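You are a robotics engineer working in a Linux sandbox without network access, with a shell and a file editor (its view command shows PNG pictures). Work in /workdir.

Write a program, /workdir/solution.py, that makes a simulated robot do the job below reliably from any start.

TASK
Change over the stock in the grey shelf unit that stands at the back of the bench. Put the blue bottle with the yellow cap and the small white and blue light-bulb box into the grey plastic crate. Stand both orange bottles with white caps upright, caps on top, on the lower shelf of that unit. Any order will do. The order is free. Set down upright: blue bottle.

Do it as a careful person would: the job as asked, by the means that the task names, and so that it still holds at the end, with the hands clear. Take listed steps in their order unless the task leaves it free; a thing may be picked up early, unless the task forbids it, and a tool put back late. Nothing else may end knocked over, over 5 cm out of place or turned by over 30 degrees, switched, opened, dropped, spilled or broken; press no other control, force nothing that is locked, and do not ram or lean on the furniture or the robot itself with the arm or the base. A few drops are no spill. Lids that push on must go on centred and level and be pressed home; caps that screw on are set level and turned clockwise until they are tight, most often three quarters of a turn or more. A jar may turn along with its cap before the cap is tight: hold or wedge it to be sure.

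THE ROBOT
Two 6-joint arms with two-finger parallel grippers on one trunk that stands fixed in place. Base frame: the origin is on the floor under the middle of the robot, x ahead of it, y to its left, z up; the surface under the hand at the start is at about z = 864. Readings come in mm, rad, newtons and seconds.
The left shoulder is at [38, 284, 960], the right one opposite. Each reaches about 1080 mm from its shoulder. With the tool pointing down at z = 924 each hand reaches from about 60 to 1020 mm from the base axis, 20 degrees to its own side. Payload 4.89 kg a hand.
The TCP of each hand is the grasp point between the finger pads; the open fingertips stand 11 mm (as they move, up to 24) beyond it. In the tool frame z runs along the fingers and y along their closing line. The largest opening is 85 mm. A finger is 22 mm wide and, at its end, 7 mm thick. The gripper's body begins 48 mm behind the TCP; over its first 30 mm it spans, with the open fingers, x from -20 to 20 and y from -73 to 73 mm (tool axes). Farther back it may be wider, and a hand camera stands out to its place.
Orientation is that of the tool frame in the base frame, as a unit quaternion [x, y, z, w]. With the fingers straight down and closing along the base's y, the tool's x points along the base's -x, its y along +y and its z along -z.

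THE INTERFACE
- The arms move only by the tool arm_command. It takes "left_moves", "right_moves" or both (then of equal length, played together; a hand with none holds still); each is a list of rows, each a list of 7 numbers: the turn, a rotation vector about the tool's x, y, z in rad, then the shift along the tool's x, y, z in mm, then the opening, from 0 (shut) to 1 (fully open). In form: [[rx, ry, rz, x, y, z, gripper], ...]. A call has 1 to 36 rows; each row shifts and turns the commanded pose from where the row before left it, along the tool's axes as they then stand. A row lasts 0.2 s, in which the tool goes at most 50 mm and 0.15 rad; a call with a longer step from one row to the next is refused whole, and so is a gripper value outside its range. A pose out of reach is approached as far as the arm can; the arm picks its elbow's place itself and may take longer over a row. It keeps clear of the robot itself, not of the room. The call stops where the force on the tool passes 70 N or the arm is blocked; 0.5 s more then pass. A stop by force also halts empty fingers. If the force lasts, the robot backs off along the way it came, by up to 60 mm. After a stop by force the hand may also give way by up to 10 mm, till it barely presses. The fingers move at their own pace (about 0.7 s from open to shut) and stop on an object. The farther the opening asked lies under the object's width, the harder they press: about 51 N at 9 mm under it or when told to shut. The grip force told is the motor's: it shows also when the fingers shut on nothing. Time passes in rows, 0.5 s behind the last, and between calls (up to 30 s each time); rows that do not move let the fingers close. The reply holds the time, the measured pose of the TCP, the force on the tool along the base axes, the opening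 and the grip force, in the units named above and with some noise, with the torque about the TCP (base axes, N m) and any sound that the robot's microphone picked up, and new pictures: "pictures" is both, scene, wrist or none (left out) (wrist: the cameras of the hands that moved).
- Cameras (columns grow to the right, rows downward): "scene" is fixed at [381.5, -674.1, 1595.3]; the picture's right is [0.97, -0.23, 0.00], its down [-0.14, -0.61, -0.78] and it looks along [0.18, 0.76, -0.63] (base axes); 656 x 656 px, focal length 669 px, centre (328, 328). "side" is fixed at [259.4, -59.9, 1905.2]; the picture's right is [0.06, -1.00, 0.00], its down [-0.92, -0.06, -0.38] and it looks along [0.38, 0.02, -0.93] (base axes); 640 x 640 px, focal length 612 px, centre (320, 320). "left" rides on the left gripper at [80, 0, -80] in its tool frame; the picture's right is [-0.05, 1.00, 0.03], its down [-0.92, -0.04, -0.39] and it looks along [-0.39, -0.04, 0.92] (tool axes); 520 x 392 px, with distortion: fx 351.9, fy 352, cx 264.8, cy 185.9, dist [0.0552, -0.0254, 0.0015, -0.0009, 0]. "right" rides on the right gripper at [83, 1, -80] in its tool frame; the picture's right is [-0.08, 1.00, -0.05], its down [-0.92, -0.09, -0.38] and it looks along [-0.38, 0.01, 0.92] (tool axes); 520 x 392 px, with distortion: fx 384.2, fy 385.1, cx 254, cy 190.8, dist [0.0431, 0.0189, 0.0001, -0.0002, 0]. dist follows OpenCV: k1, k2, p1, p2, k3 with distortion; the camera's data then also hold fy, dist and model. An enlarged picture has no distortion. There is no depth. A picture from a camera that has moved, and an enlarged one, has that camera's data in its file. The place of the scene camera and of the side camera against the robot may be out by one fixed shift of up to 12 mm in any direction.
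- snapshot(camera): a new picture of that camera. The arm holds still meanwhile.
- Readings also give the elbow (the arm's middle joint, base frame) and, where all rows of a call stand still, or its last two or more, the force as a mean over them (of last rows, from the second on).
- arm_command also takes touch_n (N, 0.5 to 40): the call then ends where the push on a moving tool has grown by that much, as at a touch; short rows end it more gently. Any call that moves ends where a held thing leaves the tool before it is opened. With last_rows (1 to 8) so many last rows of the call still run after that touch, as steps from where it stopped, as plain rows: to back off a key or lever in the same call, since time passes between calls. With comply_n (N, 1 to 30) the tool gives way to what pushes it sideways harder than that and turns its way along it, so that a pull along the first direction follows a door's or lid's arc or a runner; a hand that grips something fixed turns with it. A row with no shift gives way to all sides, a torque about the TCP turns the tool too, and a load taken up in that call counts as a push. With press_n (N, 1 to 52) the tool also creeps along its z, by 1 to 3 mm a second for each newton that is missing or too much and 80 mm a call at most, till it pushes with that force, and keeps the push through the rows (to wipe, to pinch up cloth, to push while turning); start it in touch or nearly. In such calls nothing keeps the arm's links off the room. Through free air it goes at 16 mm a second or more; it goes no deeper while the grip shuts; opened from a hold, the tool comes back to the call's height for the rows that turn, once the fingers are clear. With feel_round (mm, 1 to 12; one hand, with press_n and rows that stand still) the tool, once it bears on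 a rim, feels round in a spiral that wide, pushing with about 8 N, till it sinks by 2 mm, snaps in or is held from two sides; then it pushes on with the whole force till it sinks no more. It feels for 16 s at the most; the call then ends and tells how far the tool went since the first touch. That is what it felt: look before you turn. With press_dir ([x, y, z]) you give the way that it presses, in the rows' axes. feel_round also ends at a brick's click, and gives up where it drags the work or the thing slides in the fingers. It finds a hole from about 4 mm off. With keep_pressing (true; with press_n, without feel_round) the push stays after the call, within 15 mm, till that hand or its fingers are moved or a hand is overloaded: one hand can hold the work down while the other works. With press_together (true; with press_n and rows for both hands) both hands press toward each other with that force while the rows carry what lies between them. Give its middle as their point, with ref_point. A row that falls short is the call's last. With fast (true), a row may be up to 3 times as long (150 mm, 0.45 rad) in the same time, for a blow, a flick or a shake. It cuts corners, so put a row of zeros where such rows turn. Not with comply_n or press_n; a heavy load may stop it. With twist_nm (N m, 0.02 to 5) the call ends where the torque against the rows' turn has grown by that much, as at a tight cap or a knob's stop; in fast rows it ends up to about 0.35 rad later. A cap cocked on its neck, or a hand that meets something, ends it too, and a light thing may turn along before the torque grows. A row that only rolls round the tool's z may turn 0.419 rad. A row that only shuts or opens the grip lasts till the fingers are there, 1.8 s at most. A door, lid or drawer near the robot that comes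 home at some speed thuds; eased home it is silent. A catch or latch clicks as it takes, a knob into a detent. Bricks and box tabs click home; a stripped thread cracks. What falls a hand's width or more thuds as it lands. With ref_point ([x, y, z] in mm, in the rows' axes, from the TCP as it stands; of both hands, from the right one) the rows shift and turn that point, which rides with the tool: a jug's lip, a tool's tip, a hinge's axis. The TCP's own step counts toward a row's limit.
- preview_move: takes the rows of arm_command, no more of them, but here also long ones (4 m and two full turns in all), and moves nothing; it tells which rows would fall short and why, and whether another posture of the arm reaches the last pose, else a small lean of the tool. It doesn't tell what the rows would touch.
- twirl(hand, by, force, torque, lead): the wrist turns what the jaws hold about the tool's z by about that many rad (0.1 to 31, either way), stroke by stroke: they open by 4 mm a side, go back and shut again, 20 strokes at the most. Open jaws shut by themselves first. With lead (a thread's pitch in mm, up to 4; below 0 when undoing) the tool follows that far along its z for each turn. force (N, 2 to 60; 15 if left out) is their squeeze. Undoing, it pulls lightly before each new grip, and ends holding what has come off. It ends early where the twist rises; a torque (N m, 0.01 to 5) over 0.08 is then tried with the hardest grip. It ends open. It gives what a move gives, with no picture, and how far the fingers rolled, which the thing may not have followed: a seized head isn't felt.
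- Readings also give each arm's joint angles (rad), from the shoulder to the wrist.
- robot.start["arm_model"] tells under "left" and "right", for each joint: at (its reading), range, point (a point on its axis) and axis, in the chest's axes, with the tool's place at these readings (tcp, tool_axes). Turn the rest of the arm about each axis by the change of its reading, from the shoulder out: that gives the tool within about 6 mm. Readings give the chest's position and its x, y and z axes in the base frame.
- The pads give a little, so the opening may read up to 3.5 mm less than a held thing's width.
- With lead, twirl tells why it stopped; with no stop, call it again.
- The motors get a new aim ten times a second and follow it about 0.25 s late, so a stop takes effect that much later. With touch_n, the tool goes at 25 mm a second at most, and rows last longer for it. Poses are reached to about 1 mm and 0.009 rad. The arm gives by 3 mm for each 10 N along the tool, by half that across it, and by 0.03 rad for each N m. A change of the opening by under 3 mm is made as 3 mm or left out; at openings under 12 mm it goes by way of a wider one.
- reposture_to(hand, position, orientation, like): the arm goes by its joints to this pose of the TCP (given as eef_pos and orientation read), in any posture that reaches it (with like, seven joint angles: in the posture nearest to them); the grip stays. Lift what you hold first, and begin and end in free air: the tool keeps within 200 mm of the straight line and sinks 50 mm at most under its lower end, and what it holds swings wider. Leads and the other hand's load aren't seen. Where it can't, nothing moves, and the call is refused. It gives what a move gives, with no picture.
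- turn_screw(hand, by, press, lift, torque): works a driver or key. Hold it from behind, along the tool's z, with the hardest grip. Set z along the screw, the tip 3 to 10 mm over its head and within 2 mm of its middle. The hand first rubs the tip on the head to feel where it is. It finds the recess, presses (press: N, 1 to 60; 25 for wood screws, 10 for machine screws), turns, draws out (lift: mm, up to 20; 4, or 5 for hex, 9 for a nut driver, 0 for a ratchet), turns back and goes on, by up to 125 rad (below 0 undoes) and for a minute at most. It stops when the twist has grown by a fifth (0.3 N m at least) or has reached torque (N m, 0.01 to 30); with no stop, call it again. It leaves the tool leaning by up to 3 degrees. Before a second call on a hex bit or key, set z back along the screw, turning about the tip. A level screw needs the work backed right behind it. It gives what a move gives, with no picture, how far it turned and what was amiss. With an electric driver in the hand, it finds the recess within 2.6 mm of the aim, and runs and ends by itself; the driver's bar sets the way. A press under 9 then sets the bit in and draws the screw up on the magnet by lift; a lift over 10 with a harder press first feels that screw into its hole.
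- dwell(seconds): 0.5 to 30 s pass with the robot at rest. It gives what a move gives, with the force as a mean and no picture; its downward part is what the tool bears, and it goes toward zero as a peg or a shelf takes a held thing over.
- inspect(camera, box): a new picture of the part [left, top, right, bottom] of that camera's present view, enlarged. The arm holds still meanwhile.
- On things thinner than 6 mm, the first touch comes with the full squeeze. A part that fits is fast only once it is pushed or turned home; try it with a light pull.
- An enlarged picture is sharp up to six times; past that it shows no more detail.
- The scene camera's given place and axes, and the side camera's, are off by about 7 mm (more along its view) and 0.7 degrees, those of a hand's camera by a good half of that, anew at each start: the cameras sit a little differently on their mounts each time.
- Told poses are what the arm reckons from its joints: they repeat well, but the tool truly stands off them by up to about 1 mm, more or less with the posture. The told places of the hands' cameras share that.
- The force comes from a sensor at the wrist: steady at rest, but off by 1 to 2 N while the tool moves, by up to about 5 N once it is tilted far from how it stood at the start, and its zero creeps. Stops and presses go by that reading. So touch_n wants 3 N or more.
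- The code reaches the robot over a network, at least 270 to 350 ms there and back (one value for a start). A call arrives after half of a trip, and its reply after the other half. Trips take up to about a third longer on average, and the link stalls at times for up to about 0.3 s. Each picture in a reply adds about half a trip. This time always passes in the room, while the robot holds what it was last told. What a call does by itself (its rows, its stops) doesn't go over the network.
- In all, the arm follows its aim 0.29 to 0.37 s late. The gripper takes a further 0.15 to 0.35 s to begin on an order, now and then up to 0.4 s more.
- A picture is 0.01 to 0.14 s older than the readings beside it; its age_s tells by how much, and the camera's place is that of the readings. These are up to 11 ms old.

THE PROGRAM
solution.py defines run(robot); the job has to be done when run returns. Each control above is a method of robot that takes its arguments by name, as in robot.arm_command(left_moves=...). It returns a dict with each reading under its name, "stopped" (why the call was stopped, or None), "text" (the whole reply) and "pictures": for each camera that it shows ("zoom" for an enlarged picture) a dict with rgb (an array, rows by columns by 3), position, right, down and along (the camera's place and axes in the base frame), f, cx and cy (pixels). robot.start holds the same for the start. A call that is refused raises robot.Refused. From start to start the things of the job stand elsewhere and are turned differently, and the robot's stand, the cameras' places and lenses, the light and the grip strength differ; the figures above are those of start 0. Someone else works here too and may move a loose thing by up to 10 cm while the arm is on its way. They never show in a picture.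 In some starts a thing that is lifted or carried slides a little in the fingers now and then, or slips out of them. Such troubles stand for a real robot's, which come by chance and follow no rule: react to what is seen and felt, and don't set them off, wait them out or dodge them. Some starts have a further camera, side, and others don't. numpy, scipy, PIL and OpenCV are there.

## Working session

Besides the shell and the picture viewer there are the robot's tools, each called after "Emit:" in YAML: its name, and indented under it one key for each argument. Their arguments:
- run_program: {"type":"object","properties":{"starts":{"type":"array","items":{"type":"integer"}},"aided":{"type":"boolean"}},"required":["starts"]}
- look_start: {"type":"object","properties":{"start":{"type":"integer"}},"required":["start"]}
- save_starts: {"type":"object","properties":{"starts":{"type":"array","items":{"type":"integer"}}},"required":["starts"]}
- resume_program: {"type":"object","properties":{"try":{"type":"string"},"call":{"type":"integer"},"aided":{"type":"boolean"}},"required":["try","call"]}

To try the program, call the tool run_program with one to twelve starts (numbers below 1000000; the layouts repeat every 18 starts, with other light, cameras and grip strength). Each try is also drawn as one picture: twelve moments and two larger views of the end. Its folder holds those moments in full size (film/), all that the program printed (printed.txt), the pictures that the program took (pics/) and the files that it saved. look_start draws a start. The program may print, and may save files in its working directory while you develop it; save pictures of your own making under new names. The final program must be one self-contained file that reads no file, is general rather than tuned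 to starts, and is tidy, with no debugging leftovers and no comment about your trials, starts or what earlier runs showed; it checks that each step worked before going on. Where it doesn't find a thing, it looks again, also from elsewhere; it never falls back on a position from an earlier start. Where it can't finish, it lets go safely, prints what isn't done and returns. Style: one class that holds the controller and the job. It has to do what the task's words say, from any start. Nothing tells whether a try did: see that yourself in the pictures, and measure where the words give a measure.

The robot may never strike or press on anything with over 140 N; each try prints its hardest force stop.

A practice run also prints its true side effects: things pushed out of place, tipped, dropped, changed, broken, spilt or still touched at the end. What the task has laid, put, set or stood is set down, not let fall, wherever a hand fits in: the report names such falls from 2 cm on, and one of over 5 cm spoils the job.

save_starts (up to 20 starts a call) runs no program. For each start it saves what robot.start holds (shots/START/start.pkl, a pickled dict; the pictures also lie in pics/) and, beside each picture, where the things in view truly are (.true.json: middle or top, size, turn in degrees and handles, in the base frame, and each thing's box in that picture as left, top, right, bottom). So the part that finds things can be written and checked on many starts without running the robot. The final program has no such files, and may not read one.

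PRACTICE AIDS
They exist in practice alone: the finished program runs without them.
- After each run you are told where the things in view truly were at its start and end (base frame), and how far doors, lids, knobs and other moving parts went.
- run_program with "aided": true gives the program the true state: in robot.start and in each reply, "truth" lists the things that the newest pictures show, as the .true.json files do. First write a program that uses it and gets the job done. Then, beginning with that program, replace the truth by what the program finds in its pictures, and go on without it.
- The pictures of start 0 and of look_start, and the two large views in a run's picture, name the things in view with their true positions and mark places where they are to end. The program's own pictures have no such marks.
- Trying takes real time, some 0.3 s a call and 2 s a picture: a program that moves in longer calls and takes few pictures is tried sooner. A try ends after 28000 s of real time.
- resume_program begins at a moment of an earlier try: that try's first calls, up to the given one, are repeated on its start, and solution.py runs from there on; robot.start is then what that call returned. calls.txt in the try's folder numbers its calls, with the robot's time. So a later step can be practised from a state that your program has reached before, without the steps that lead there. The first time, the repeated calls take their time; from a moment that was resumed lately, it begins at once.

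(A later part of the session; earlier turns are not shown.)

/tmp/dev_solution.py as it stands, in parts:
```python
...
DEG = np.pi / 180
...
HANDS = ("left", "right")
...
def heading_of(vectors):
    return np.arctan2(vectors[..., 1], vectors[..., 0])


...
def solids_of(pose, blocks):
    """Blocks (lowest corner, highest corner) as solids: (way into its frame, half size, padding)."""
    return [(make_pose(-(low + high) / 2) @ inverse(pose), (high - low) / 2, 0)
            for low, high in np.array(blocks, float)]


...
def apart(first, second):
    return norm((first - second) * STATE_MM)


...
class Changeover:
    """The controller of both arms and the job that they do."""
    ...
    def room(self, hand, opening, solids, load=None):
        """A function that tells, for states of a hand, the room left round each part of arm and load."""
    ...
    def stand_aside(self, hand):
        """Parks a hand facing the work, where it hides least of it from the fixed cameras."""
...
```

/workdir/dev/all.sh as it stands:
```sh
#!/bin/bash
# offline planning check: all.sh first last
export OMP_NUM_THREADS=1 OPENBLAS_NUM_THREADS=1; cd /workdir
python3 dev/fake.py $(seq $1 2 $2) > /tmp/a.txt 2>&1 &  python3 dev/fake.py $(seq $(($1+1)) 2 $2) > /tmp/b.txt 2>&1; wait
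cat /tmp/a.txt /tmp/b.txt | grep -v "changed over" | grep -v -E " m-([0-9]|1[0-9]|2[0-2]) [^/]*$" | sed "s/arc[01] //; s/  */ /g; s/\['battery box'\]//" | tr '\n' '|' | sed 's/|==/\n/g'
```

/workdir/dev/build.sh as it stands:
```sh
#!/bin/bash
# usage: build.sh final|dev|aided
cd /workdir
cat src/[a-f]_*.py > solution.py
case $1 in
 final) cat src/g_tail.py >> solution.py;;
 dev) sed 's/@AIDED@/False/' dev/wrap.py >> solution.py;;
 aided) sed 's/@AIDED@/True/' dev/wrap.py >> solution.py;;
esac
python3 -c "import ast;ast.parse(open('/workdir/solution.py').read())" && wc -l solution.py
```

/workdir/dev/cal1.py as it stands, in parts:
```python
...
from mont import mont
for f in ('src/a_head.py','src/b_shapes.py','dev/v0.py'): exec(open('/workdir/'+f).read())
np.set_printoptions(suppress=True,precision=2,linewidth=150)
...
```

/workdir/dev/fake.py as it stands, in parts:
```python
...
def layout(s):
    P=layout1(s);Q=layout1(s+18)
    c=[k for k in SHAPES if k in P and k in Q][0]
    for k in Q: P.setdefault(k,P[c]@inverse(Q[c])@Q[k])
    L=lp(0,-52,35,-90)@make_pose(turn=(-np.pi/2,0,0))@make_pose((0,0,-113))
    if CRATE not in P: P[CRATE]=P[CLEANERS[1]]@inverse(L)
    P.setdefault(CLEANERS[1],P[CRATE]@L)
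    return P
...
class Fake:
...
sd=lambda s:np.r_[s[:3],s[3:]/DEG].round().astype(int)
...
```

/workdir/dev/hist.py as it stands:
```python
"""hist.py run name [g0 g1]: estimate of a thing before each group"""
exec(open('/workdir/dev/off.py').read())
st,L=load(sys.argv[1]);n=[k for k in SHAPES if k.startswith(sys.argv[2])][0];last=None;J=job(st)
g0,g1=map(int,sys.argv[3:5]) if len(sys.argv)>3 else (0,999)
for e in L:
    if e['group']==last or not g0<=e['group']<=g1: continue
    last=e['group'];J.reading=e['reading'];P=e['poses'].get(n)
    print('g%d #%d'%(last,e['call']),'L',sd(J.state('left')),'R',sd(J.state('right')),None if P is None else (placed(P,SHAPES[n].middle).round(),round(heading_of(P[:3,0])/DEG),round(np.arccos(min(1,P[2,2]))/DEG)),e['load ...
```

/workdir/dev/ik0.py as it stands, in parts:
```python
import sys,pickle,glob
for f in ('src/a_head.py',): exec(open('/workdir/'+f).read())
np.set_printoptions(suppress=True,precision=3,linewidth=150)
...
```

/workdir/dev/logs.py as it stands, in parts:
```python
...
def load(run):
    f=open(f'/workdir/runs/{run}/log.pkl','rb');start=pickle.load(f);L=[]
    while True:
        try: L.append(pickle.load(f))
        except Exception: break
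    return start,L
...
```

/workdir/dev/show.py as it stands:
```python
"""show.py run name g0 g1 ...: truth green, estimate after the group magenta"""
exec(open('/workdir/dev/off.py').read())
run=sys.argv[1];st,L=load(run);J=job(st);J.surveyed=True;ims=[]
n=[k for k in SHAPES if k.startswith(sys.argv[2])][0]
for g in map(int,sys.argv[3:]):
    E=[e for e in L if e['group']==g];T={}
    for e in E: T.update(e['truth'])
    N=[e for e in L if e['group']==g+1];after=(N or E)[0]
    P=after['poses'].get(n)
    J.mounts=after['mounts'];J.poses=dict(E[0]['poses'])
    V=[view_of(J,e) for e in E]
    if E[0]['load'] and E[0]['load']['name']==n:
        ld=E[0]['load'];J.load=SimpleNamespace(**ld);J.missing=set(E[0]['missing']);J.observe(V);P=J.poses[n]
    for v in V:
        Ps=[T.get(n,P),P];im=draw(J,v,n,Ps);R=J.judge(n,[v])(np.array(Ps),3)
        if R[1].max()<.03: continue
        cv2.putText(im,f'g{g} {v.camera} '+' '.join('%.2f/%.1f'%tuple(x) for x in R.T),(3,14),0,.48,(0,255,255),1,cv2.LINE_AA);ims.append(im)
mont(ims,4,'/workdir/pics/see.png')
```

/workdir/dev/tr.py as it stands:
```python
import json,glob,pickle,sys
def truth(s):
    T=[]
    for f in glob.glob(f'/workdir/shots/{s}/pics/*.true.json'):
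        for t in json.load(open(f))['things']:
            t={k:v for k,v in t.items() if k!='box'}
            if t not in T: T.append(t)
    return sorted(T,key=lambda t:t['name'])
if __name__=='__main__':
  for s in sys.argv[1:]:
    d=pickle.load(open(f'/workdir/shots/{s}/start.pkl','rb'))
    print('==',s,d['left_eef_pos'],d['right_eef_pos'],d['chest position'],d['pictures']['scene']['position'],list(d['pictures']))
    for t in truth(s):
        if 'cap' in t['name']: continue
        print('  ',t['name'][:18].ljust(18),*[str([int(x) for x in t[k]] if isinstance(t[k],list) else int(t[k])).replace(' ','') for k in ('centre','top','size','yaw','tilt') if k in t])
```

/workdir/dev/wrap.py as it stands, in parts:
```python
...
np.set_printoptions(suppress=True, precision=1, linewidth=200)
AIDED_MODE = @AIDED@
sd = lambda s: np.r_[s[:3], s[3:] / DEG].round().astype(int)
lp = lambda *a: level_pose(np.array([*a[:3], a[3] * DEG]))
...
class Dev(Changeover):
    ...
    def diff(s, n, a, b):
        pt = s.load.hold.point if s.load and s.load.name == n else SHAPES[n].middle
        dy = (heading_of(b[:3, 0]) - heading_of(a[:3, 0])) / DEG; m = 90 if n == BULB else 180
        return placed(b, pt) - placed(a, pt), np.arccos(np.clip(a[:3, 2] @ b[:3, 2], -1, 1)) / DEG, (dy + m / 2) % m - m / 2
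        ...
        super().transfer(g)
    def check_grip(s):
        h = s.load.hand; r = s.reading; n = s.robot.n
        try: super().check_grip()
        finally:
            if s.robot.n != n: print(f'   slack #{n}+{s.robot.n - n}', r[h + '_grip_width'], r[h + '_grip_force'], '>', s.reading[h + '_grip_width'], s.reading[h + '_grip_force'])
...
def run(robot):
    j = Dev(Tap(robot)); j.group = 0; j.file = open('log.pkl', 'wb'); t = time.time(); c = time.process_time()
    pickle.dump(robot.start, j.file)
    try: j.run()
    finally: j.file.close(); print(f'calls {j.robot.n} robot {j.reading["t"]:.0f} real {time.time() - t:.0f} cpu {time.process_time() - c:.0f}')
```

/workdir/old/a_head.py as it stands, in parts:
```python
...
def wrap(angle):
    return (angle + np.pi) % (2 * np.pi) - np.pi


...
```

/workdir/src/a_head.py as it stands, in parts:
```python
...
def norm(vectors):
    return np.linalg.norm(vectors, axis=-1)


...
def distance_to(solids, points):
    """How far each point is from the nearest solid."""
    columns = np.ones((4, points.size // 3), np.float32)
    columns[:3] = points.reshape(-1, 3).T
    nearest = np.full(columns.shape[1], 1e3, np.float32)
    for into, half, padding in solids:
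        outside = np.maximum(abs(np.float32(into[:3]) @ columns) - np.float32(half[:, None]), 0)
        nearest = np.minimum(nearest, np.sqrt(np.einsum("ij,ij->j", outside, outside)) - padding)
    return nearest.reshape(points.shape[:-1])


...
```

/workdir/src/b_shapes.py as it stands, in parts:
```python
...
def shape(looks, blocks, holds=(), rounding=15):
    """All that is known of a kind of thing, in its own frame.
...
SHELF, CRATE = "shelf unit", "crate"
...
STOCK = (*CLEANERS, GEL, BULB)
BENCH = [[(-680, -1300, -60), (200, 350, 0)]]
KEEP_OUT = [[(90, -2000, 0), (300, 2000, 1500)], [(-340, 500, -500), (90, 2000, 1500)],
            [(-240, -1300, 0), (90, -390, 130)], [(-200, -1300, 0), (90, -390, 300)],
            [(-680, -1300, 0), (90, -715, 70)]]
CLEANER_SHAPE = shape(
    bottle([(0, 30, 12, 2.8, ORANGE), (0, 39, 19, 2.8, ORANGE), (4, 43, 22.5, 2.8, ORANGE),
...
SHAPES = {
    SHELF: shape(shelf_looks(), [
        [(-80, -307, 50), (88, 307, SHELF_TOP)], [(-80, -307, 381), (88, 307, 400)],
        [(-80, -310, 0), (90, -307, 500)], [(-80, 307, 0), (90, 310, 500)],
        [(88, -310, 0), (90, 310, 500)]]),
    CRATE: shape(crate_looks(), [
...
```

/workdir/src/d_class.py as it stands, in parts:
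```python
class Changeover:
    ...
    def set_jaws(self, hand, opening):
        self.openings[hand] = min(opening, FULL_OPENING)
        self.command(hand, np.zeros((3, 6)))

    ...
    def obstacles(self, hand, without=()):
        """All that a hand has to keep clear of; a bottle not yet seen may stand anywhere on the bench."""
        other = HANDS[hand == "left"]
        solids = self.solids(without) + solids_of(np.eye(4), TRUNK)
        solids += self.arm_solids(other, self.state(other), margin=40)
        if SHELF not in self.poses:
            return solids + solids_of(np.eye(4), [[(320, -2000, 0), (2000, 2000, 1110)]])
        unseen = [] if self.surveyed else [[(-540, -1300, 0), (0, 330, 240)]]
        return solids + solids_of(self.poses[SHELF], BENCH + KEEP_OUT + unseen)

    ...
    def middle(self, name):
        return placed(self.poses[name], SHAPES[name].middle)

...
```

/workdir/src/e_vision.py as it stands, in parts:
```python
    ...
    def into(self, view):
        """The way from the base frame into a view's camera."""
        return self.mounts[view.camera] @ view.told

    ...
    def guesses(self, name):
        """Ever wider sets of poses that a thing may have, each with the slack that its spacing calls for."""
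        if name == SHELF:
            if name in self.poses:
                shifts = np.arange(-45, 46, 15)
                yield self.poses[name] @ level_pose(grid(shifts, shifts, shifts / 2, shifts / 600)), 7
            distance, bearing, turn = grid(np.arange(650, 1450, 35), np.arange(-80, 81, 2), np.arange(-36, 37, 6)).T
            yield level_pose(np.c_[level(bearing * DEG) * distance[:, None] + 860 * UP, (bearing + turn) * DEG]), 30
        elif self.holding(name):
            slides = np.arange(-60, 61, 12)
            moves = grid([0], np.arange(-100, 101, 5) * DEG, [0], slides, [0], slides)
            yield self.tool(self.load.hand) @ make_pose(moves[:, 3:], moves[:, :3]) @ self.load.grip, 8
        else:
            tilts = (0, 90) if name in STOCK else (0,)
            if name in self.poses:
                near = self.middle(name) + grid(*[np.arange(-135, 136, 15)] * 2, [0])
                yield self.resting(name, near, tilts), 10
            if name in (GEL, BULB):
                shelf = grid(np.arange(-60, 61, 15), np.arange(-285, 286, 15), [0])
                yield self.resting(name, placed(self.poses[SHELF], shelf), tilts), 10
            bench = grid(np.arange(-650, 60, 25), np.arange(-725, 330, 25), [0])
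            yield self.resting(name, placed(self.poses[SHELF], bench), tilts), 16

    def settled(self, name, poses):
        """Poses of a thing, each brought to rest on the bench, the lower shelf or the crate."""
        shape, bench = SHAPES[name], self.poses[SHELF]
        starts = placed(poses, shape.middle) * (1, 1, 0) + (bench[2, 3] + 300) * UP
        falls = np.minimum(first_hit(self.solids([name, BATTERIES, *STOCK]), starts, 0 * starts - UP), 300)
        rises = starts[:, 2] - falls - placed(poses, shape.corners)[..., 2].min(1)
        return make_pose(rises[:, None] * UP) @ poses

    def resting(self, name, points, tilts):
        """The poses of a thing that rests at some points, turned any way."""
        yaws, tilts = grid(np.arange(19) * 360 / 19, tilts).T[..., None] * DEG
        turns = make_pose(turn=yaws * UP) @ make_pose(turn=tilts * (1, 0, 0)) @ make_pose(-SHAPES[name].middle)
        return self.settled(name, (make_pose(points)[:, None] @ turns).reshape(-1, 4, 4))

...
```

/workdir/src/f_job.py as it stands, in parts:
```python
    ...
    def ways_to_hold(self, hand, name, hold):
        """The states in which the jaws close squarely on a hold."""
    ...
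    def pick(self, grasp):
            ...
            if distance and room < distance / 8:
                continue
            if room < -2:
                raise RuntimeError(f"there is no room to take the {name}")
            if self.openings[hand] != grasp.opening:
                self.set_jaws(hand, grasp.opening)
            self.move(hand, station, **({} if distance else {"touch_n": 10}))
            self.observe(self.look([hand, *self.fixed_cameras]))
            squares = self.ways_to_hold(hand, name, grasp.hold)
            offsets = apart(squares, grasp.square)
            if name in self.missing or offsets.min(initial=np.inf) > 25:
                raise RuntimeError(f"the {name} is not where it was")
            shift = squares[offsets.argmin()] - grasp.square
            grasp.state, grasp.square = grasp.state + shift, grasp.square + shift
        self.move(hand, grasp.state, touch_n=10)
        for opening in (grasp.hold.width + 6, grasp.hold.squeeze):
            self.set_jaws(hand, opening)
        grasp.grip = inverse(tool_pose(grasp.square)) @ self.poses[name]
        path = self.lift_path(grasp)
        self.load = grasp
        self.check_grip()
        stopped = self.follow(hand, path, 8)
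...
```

```bash
cd /workdir; python3 dev/hist.py 011_start304 light 19 27; python3 dev/show.py 011_start304 light 20 21 22 25
```

```text
g19 #76 L [ 146  911 1229  -57   55] R [ 438 -557 1230   75   55] (array([897.,  90., 981.]), 170, 0) None w67 85 
g20 #81 L [ 146  912 1229  -57   55] R [ 792  101 1091  -11   38] (array([897.,  90., 981.]), 170, 0) None w67 85 
g21 #85 L [ 146  912 1229  -57   55] R [ 852   91 1044  -11   38] (array([897.,  90., 981.]), 170, 0) None w67 85 
g22 #89 L [ 146  912 1229  -57   55] R [ 878   95 1015  -11   38] (array([885., 102., 981.]), 168, 0) None w67 85 
g23 #94 L [ 146  912 1229  -57   55] R [ 530 -590 1230   81   55] (array([894.,  95., 981.]), 169, 0) None w67 85 
g24 #99 L [ 146  912 1229  -57   55] R [ 795  103 1105  -10   45] (array([892.,  93., 981.]), 170, 0) None w67 85 
g25 #103 L [ 147  912 1229  -57   55] R [ 852   92 1048  -11   45] (array([892.,  93., 981.]), 170, 0) None w67 85 
g26 #107 L [ 146  912 1229  -57   55] R [ 887   87 1012  -11   45] (array([892.,  93., 981.]), 170, 0) None w67 85 
g27 #116 L [ 146  912 1229  -57   55] R [ 887   86 1023  -10   45] (array([891.,  86., 992.]), 170, 0) light w67 49 
```

View /workdir/pics/see.png

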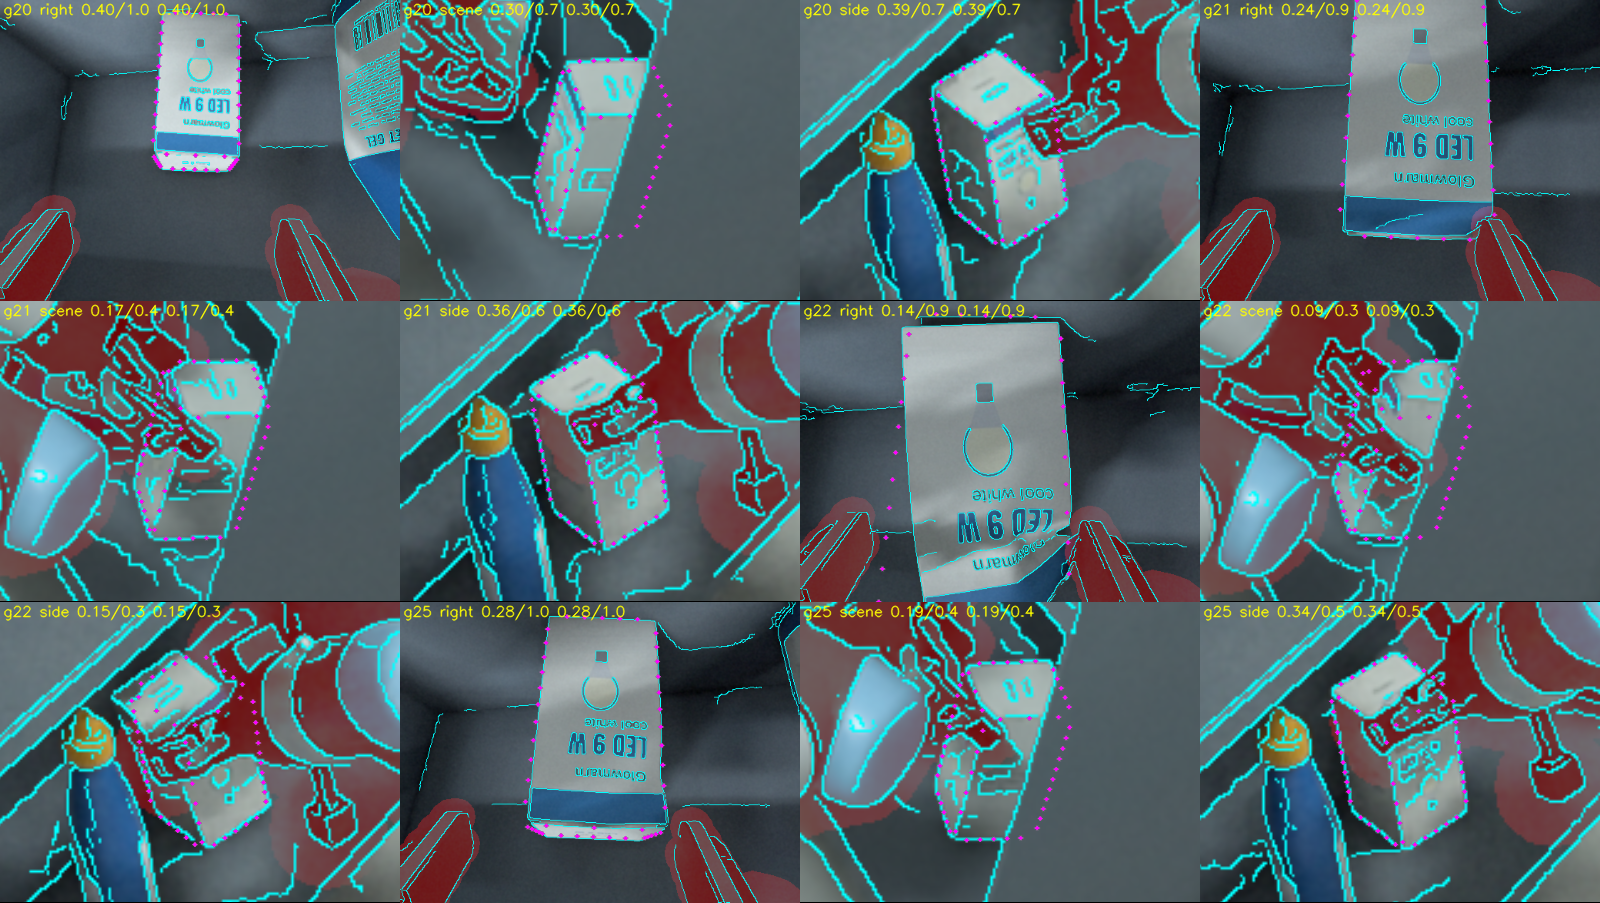

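```bash
cd /workdir; python3 - <<'EOF'
p='src/a_head.py'; s=open(p).read()
s=s.replace('''    """How far each point is from the nearest solid."""''','''    """How far each point is from the nearest solid; below zero if it is inside."""''')
s=s.replace('''        outside = np.maximum(abs(np.float32(into[:3]) @ columns) - np.float32(half[:, None]), 0)
        nearest = np.minimum(nearest, np.sqrt(np.einsum("ij,ij->j", outside, outside)) - padding)
''','''        beyond = abs(np.float32(into[:3]) @ columns) - np.float32(half[:, None])
        outside, inside = np.maximum(beyond, 0), np.minimum(beyond.max(0), 0)
        nearest = np.minimum(nearest, np.sqrt(np.einsum("ij,ij->j", outside, outside)) + inside - padding)
''')
open(p,'w').write(s)
p='src/f_job.py'; s=open(p).read()
s=s.replace('''            squares = self.ways_to_hold(hand, name, grasp.hold)
            offsets = apart(squares, grasp.square)
            if name in self.missing or offsets.min(initial=np.inf) > 25:
                raise RuntimeError(f"the {name} is not where it was")
            shift = squares[offsets.argmin()] - grasp.square
''','''            shifts = self.ways_to_hold(hand, name, grasp.hold) - grasp.square
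            sizes = norm(shifts * (1, 1, 1, 70, 250))
            if name in self.missing or sizes.min(initial=np.inf) > 10:
                raise RuntimeError(f"the {name} is not where it was")
            shift = shifts[sizes.argmin()]
''')
open(p,'w').write(s)
EOF
dev/build.sh dev; time dev/all.sh 0 17
```

```text
1407 solution.py
== 0 | cpu 9 robot 219
 2 | first r z150 [ 2 38] m-21 e50/4/50 -> [-30 38] [ -5 -240 68] e120/4/80| light- l z85 [-35 45] m-25 -> [75 45] [100 70 10]| second r z215 [28 90] m-26 [-4 7 0 0] arc2 e135/3/63 -> [0 0] [ -5 -40 68]| cpu 16 robot 234
 4 | cpu 10 robot 206
 6 | blue b l z184 [ 0 16] m-11 L444/3/50 -> [-45 16] [-100 -35 10]| cpu 12 robot 208
 8 | light- r z85 [-29 30] m-27 [4 7 0 0] -> [105 30] [-75 -35 10]| cpu 9 robot 217
 10 | cpu 9 robot 213
 12 | cpu 8 robot 199
 14 | cpu 8 robot 213
 16 | light- l z85 [-11 38] m-11 [-2 -8 0 0] e50/4/50 -> [-60 38] [-75 0 10]| blue b l z184 [15 16] m-11 L837/11/0 -> [105 16] [100 0 10]| cpu 10 robot 229
 1 | cpu 9 robot 229
 3 | cpu 8 robot 226
 5 | second l z215 [145 90] m-17 [-5 -7 0 0] arc26 L955/20/0 -> [0 0] [ -5 -200 68]| cpu 9 robot 242
 7 | light- l z85 [36 38] m-11 [-5 6 0 0] e50/4/50 -> [30 38] [-75 35 10]| cpu 12 robot 214
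 9 | light- l z85 [-21 45] m-15 [-3 -7 0 0] e50/4/50 -> [ 0 45] [75 35 10]| cpu 8 robot 235
 11 | blue b l z184 [ 0 16] m-23 -> [15 16] [100 70 10]| cpu 15 robot 203
 13 | light- l z85 [-11 45] m-12 L812/10/3 -> [-150 45] [100 -35 10]| cpu 13 robot 221
 15 | cpu 9 robot 211
 17 | cpu 9 robot 217|
real	1m33.083s
user	3m0.869s
sys	0m2.181s
```

```bash
cd /workdir; cat > /tmp/park.py <<'EOF'
import os;os.environ['OMP_NUM_THREADS']=os.environ['OPENBLAS_NUM_THREADS']='1'
import sys,glob;sys.path.insert(0,'/workdir/dev')
from fake import *
SH=[layout(n)[SHELF] for n in range(18)]
print([ (S[:2,3].round().astype(int).tolist(),round(heading_of(S[:3,0])/DEG)) for S in SH])
class K(J):
    def follow(s,h,path,*a,**k):
        g=[s.room(h,85,solids_of(S,KEEP_OUT+BENCH)+solids_of(S,SHAPES[SHELF].blocks))(path)[:,:-3].min() for S in SH]
        s.out.append(f'{h[0]}{sd(path[0])[:3]}>{sd(path[-1])[:4]} own {g[s.n%18]:.0f} worst {min(g):.0f}');s.low=min(s.low,min(g))
        return Changeover.follow(s,h,path,*a,**k)
for n in list(range(36))+[48,1002]:
    F=Fake(n);j=F.job=K(F);j.n=n;j.out=[];j.low=999
    for h in HANDS: j.stand_aside(h)
    if j.low<50: print(n,j.out)
EOF
python3 /tmp/park.py
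```

```text
[([864, 125], 3), ([973, 130], 4), ([939, 34], -2), ([926, -39], -3), ([907, 240], 6), ([907, 122], 2), ([908, 50], 0), ([935, 162], -2), ([1022, -113], -7), ([969, 179], 3), ([981, 103], -2), ([966, 211], 7), ([643, 992], 47), ([968, 95], 2), ([967, 123], 0), ([950, -27], -6), ([851, 225], 3), ([946, 47], 0)]
0 ['l[ 521  208 1199]>[ 436  557 1230  -75] own -4 worst -4', 'r[ 373 -106 1274]>[ 436 -557 1400   75] own 247 worst 240']
2 ['l[ 366  130 1272]>[ 147  912 1230  -58] own 231 worst 1', 'r[ 510 -231 1206]>[ 436 -557 1230   66] own 212 worst 157']
3 ['l[ 445  163 1252]>[ 436  557 1400  -73] own 113 worst -3', 'r[ 425 -210 1265]>[ 317 -726 1230   61] own 242 worst 219']
4 ['l[ 429  416 1200]>[ 436  557 1400  -60] own 76 worst 3', 'r[ 385  -54 1231]>[ 436 -557 1230   68] own 265 worst 211']
6 ['l[ 498  258 1233]>[ 436  557 1400  -60] own 68 worst 3', 'r[ 438 -184 1262]>[ 436 -557 1400   63] own 262 worst 246']
7 ['l[ 522  343 1235]>[ 436  557 1400  -65] own 133 worst 1', 'r[ 463 -103 1180]>[ 436 -557 1230   70] own 231 worst 196']
8 ['l[ 452  143 1221]>[ 436  557 1230  -70] own 254 worst 0', 'r[ 419 -222 1266]>[ 436 -557 1230   67] own 283 worst 212']
9 ['l[ 502  249 1223]>[ 147  912 1230  -58] own 223 worst 2', 'r[ 382  -65 1242]>[ 436 -557 1230   73] own 283 worst 207']
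10 ['l[ 352  165 1313]>[ 436  557 1400  -58] own 165 worst 5', 'r[ 376  -98 1257]>[ 317 -726 1400   64] own 232 worst 195']
11 ['l[ 502  397 1242]>[ 436  557 1400  -59] own 92 worst 4', 'r[ 471  -58 1161]>[ 436 -557 1230   67] own 273 worst 186']
13 ['l[ 502  250 1220]>[ 436  557 1230  -71] own 105 worst -1', 'r[ 435 -189 1257]>[ 317 -726 1400   68] own 262 worst 193']
14 ['l[ 423  215 1280]>[ 436  557 1400  -56] own 135 worst 6', 'r[ 372 -109 1280]>[ 436 -557 1400   75] own 263 worst 240']
15 ['l[ 353  160 1322]>[ 436  557 1230  -67] own 172 worst 1', 'r[ 364 -132 1278]>[ 436 -557 1230   66] own 213 worst 213']
16 ['l[ 409  240 1272]>[ 436  557 1230  -76] own 37 worst -4', 'r[ 386  -38 1202]>[ 436 -557 1400   81] own 236 worst 236']
18 ['l[ 510  232 1187]>[ 436  557 1230  -75] own -4 worst -4', 'r[ 526 -194 1180]>[ 436 -557 1230   77] own 149 worst 138']
20 ['l[ 526  194 1189]>[ 436  557 1400  -63] own 109 worst 1', 'r[ 440 -177 1256]>[ 436 -557 1230   68] own 239 worst 211']
22 ['l[ 420  371 1285]>[ 436  557 1400  -62] own 75 worst 1', 'r[ 463 -103 1214]>[ 317 -726 1230   69] own 237 worst 206']
23 ['l[ 348  170 1316]>[ 436  557 1230  -80] own 44 worst -6', 'r[ 513 -282 1230]>[ 436 -557 1230   79] own 206 worst 165']
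24 ['l[ 339  188 1310]>[ 436  557 1400  -63] own 70 worst 1', 'r[ 439 -178 1264]>[ 436 -557 1230   69] own 233 worst 210']
25 ['l[ 492  267 1247]>[ 436  557 1400  -65] own 133 worst 1', 'r[ 448 -156 1241]>[ 436 -557 1230   69] own 234 worst 210']
26 ['l[ 523  204 1198]>[ 147  912 1230  -60] own 249 worst 1', 'r[ 532 -290 1200]>[ 436 -557 1230   66] own 258 worst 137']
29 ['l[ 518  412 1214]>[ 436  557 1400  -61] own 91 worst 2', 'r[ 383  -64 1263]>[ 436 -557 1230   69] own 278 worst 210']
31 ['l[ 506  242 1207]>[ 436  557 1230  -70] own 105 worst -0', 'r[ 438 -182 1249]>[ 317 -726 1400   63] own 263 worst 196']
34 ['l[ 531  387 1197]>[ 436  557 1230  -79] own 29 worst -5', 'r[ 386  -31 1228]>[ 436 -557 1400   82] own 236 worst 236']
48 ['l[ 271  390 1229]>[ 147  912 1230  -33] own 45 worst 45', 'r[ 384   60 1158]>[ 436 -557 1230   85] own 314 worst 201']
```

```bash
cd /workdir; python3 - <<'EOF'
p='src/d_class.py'; s=open(p).read()
s=s.replace("solids_of(np.eye(4), [[(320, -2000, 0), (2000, 2000, 1110)]])","solids_of(np.eye(4), UNEXPLORED)")
open(p,'w').write(s)
p='src/b_shapes.py'; s=open(p).read()
s=s.replace('''CLEANER_SHAPE = shape(''','''# What the arms keep out of, in the base frame, until the unit is found.
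UNEXPLORED = [[(320, -2000, 0), (2000, 2000, 1110)], [(450, 580, 0), (2000, 2000, 2500)]]
CLEANER_SHAPE = shape(''')
open(p,'w').write(s)
p='src/e_vision.py'; s=open(p).read()
s=s.replace('''                yield self.resting(name, near, tilts), 10
''','''                yield self.resting(name, near, tilts), 10
                if name in self.missing and name in STOCK:
                    yield self.resting(name, near, (25, 45, 65, 115)), 10
''')
open(p,'w').write(s)
p='dev/wrap.py'; s=open(p).read()
s=s.replace('''    def check_grip(s):''','''    def follow(s, hand, path, *a, **k):
        if s.load and s.drops and s.load.name in s.drops and not k:
            run = np.cumsum(norm(np.diff(path[:, :3], axis=0)))
            if run[-1] < s.drops[s.load.name]: s.drops[s.load.name] -= run[-1]
            else:
                i = max(2, int((run < s.drops.pop(s.load.name)).sum())); super().follow(hand, path[:i], *a)
                n = s.load.name; print('   DROP', n[:5], '#', s.robot.n, s.middle(n), 'h %.0f' % (s.poses[n] - s.settled(n, s.poses[n][None])[0])[2, 3])
                w = s.openings[hand]; s.set_jaws(hand, s.load.opening); s.set_jaws(hand, w)
                return 'left the tool'
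        return super().follow(hand, path, *a, **k)
    def check_grip(s):''')
s=s.replace("j.group = 0;","j.group = 0; r = np.random.default_rng(int(abs(robot.start['left_eef_pos'][0]) * 10)); j.drops = {n: r.uniform(25, 170) for n in r.choice(STOCK, 2, replace=False)} if DROPS else {};")
s=s.replace("AIDED_MODE = @AIDED@","AIDED_MODE = @AIDED@\nDROPS = False")
open(p,'w').write(s)
s=open('dev/build.sh').read()
s=s.replace(" aided)"," drops) sed 's/@AIDED@/False/; s/DROPS = False/DROPS = True/' dev/wrap.py >> solution.py;;\n aided)")
open('dev/build.sh','w').write(s)
EOF
sed -i 's/if j.low<50/if min(int(o.split("own ")[1].split()[0]) for o in j.out)<80 or len(j.out)<2/' /tmp/park.py; python3 /tmp/park.py | tail -n +2; dev/build.sh drops
```

```text
48 ['l[ 271  390 1229]>[ 147  912 1230  -33] own 45 worst 45', 'r[ 384   60 1158]>[ 436 -557 1230   85] own 314 worst 201']
1422 solution.py
```

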